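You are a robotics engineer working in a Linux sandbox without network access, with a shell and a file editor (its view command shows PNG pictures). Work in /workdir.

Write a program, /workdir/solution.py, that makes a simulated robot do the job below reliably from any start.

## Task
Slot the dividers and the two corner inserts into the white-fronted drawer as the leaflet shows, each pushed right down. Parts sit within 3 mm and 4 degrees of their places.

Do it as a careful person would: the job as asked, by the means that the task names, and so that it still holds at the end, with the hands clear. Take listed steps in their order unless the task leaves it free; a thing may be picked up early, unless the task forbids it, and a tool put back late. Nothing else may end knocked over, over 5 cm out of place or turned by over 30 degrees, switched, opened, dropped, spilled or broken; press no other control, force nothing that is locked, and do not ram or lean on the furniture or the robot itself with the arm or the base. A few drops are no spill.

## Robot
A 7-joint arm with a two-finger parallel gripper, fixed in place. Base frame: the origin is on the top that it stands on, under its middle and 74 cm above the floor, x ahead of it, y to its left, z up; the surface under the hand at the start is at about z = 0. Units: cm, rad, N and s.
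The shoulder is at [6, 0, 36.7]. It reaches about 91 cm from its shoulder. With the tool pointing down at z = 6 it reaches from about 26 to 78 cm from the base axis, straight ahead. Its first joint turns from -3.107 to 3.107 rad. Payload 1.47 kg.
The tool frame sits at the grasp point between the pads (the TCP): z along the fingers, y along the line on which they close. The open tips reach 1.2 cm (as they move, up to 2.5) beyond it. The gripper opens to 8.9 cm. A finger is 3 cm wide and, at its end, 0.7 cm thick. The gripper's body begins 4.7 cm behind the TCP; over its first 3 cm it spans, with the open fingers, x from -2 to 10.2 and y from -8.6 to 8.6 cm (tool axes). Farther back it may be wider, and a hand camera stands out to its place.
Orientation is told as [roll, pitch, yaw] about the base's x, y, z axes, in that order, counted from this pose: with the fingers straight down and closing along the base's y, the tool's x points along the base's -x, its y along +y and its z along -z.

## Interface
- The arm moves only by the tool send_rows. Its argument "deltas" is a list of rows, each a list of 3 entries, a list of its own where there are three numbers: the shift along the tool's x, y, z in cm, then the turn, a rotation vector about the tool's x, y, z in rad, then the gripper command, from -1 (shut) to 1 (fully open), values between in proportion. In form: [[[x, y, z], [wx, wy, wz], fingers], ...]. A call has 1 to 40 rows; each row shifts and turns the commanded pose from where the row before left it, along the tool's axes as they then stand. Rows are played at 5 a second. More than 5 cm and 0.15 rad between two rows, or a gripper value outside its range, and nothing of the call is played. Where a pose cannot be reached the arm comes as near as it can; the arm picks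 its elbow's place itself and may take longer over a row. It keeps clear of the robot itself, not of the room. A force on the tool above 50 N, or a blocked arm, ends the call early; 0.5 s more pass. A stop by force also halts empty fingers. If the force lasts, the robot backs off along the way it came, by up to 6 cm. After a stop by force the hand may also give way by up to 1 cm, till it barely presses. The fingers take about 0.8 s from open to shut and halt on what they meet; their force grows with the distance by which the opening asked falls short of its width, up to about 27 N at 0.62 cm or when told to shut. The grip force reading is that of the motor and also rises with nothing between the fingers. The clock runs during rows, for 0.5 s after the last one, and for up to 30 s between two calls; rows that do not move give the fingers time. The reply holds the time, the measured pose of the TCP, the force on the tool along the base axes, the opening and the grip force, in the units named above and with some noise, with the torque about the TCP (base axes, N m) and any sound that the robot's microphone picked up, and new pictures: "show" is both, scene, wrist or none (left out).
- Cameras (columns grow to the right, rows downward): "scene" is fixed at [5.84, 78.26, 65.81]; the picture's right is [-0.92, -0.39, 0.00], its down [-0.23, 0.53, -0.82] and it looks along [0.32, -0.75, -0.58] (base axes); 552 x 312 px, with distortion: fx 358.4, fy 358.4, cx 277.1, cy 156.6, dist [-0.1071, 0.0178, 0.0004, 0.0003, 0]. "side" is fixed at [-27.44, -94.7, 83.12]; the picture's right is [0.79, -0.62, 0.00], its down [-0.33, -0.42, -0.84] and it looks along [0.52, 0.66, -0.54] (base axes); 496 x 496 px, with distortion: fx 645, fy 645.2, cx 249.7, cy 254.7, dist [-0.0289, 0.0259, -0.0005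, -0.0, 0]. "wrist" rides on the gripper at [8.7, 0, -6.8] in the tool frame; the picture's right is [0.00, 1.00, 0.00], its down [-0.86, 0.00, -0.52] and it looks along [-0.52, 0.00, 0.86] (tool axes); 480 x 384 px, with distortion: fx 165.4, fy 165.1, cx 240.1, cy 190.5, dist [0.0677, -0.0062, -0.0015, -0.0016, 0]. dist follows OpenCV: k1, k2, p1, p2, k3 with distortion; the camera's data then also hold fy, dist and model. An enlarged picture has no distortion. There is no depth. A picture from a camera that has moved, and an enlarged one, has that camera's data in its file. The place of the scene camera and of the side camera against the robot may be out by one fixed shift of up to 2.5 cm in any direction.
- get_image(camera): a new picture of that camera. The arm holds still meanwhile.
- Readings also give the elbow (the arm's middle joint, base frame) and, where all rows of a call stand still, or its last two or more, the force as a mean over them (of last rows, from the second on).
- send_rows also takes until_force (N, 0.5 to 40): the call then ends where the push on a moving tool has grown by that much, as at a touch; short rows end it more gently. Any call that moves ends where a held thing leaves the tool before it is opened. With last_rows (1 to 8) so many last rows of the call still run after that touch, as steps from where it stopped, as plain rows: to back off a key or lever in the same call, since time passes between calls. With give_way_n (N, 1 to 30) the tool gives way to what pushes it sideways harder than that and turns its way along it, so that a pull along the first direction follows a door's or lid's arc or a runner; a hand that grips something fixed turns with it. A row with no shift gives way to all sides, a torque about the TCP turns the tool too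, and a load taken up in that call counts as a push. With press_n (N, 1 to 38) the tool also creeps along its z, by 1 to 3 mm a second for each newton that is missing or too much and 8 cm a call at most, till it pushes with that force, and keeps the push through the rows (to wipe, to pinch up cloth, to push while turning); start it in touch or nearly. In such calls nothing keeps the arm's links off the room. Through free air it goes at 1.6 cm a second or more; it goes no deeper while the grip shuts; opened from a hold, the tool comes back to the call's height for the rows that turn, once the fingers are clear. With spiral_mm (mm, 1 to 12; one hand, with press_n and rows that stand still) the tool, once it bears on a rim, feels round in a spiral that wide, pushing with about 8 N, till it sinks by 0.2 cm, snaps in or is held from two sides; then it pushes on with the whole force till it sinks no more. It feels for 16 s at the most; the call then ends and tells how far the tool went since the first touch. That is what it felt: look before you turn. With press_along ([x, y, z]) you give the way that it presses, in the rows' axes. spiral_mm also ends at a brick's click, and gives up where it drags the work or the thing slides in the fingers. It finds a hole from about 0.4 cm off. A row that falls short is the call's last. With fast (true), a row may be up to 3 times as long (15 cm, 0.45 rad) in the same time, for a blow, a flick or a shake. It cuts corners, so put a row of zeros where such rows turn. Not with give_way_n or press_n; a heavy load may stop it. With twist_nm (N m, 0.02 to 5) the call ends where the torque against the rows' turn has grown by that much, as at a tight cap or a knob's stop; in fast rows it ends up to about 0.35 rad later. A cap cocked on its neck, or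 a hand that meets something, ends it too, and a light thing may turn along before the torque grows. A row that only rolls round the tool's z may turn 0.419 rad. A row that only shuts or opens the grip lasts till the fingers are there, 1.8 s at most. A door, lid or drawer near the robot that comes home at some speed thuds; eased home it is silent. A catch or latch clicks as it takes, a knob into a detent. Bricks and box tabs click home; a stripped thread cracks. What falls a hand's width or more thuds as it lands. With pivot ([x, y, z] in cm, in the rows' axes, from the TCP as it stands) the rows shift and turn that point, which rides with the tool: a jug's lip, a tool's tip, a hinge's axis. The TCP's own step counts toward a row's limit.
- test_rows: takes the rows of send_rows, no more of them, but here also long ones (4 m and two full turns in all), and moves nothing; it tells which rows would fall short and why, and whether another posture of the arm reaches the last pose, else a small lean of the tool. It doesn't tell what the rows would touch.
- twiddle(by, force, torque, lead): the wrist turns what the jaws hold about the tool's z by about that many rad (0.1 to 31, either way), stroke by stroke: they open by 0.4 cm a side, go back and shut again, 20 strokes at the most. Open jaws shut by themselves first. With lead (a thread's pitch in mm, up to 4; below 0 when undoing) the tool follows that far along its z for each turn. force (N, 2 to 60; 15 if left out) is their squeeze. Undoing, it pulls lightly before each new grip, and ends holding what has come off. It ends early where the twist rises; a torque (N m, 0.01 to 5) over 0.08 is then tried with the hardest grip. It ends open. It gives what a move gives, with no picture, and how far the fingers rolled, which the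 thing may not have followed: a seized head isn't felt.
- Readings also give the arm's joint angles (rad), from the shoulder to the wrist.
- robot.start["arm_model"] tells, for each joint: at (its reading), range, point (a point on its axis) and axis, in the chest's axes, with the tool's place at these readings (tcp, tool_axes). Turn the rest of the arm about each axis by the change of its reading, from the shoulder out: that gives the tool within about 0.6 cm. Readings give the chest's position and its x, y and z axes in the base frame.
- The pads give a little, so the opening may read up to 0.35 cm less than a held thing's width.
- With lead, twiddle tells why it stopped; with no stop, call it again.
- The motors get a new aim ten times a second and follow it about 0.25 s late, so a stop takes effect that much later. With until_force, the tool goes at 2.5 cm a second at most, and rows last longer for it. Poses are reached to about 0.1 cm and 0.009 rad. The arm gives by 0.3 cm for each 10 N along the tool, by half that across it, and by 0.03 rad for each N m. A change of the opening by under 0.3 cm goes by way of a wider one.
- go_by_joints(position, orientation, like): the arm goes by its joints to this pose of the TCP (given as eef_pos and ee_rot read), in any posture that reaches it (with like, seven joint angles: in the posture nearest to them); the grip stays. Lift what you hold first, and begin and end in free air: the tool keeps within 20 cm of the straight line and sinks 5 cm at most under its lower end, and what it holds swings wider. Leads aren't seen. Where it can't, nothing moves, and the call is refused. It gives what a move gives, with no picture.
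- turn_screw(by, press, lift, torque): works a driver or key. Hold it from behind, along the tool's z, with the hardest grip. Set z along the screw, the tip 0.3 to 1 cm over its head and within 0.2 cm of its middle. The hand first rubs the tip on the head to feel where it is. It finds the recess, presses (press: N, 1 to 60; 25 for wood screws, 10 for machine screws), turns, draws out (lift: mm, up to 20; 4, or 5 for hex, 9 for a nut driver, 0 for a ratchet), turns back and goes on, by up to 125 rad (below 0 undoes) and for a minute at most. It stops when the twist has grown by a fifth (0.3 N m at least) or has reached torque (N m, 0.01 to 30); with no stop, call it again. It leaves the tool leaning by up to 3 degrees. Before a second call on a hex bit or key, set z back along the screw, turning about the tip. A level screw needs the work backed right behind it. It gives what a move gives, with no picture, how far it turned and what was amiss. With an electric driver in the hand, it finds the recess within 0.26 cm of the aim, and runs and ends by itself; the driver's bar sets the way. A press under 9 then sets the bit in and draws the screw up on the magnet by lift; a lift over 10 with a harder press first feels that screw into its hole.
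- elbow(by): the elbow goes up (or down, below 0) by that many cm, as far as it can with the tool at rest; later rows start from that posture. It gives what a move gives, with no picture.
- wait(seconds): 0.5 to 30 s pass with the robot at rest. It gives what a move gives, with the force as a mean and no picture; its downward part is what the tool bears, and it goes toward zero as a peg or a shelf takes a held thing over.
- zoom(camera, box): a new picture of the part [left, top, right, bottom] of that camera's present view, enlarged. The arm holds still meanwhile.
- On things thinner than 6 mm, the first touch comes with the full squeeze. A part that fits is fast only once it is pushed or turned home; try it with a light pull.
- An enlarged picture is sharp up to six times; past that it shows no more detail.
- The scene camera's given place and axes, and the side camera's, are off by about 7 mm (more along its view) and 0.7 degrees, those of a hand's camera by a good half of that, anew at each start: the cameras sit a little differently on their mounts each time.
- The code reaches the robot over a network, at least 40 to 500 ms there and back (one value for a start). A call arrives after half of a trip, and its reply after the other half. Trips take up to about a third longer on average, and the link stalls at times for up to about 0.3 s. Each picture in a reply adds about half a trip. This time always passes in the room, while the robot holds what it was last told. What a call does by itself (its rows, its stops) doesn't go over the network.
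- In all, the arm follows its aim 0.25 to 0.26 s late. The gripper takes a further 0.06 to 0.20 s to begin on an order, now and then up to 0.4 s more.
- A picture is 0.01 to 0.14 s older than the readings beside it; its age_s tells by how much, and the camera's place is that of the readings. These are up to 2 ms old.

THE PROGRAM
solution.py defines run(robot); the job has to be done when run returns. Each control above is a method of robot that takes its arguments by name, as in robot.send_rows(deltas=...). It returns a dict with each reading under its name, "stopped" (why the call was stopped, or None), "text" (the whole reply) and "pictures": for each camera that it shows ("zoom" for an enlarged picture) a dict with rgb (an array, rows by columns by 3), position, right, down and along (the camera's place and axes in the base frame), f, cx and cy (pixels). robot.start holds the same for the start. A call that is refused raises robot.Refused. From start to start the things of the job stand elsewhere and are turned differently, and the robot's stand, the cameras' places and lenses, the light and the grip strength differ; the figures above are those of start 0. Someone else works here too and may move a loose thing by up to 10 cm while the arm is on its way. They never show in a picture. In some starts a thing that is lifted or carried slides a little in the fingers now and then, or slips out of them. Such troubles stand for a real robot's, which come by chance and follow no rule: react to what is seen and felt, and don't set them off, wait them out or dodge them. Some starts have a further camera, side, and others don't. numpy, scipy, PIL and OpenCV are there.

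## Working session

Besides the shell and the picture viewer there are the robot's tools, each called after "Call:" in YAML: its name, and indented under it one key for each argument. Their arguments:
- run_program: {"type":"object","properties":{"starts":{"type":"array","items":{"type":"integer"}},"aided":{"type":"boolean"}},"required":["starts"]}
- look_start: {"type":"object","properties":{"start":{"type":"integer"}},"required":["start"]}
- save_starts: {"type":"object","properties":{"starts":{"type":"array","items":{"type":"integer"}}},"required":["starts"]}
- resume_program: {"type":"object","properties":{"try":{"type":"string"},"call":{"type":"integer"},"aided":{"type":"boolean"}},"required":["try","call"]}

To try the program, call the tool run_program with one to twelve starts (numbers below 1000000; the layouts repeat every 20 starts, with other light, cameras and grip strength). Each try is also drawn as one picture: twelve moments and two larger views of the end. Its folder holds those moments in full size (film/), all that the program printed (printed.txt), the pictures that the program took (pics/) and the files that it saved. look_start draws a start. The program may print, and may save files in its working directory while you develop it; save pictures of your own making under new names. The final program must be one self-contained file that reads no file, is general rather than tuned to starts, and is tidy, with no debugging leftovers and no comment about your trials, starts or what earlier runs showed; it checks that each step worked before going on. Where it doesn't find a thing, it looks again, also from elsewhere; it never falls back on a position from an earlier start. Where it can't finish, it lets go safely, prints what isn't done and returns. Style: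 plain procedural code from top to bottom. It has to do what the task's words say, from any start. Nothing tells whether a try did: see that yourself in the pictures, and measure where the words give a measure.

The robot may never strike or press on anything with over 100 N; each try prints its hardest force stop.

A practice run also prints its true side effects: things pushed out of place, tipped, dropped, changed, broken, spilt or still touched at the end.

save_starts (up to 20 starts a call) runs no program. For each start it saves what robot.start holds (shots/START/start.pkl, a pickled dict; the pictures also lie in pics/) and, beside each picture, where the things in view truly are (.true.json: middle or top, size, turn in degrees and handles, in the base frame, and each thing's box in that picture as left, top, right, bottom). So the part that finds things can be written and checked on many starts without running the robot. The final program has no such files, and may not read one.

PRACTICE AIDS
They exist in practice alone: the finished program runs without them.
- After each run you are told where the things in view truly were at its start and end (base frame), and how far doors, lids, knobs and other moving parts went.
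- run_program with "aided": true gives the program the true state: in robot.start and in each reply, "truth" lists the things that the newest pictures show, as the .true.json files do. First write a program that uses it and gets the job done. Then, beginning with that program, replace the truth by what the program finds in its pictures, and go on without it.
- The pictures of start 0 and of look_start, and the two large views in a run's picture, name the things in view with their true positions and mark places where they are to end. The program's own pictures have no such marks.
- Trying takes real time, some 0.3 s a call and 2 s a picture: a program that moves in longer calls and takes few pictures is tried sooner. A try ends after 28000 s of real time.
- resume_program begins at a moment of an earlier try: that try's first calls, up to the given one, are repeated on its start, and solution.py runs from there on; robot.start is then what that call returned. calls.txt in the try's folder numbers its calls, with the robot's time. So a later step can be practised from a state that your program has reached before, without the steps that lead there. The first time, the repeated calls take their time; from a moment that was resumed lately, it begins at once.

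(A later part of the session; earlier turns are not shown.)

View /workdir/v/z041.png

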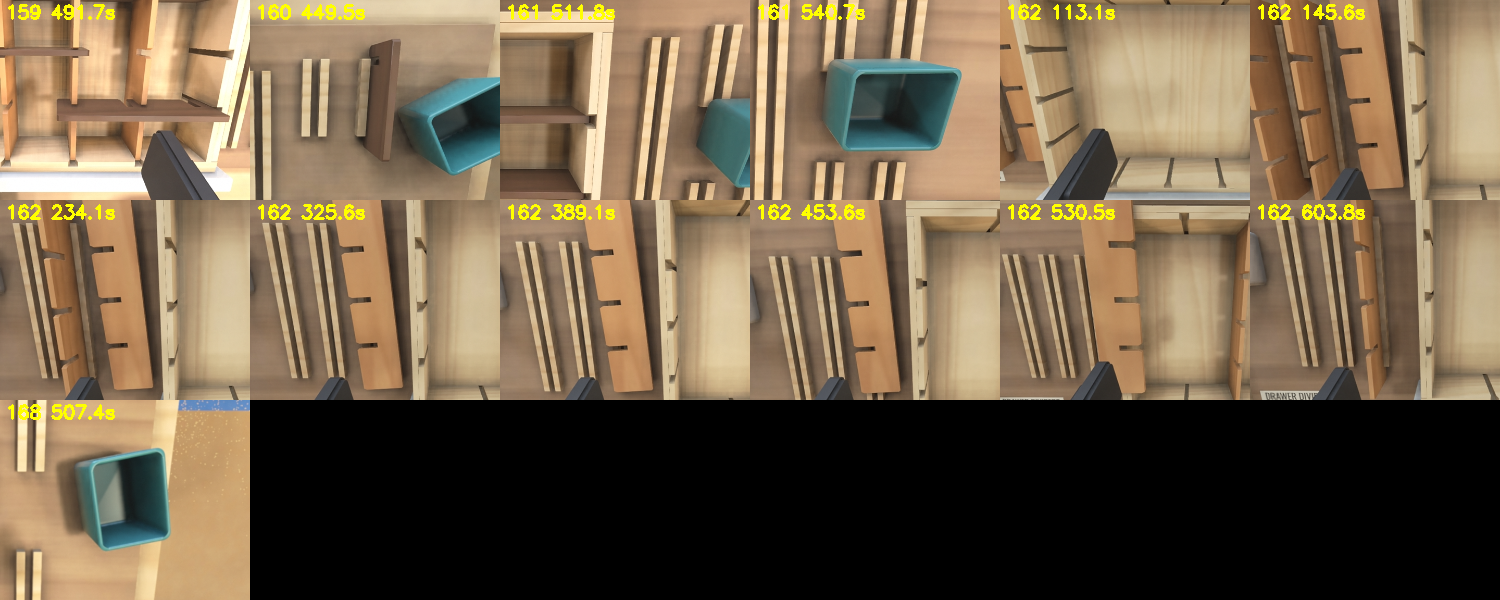

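View /workdir/v/end041.png

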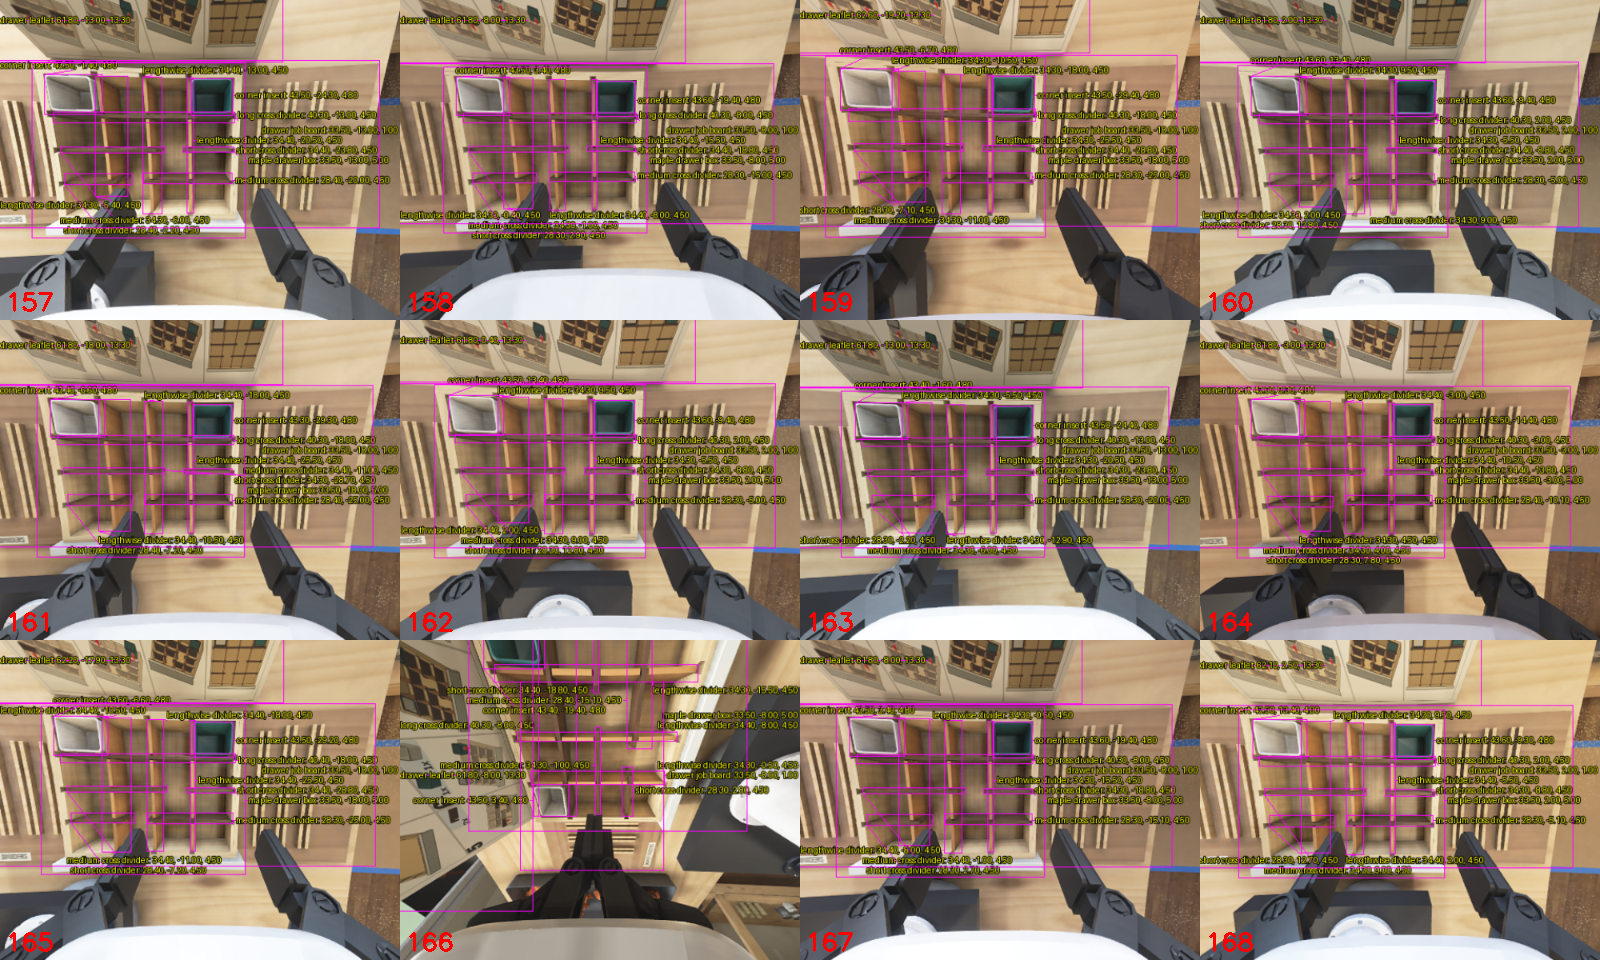

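```bash
cd /workdir && cmp solution.py old/final041.py && echo identical && python3 -m py_compile solution.py && echo compiles && wc -l solution.py && grep -nE "open\(|pickle|truth|imwrite|np\.load|np\.save|\.save\(" solution.py | head; grep -n "print(" solution.py
```

```text
identical
compiles
1747 solution.py
1746:        print(f"Stopped: {reason}. Not fitted: {left or 'none'}.")
```

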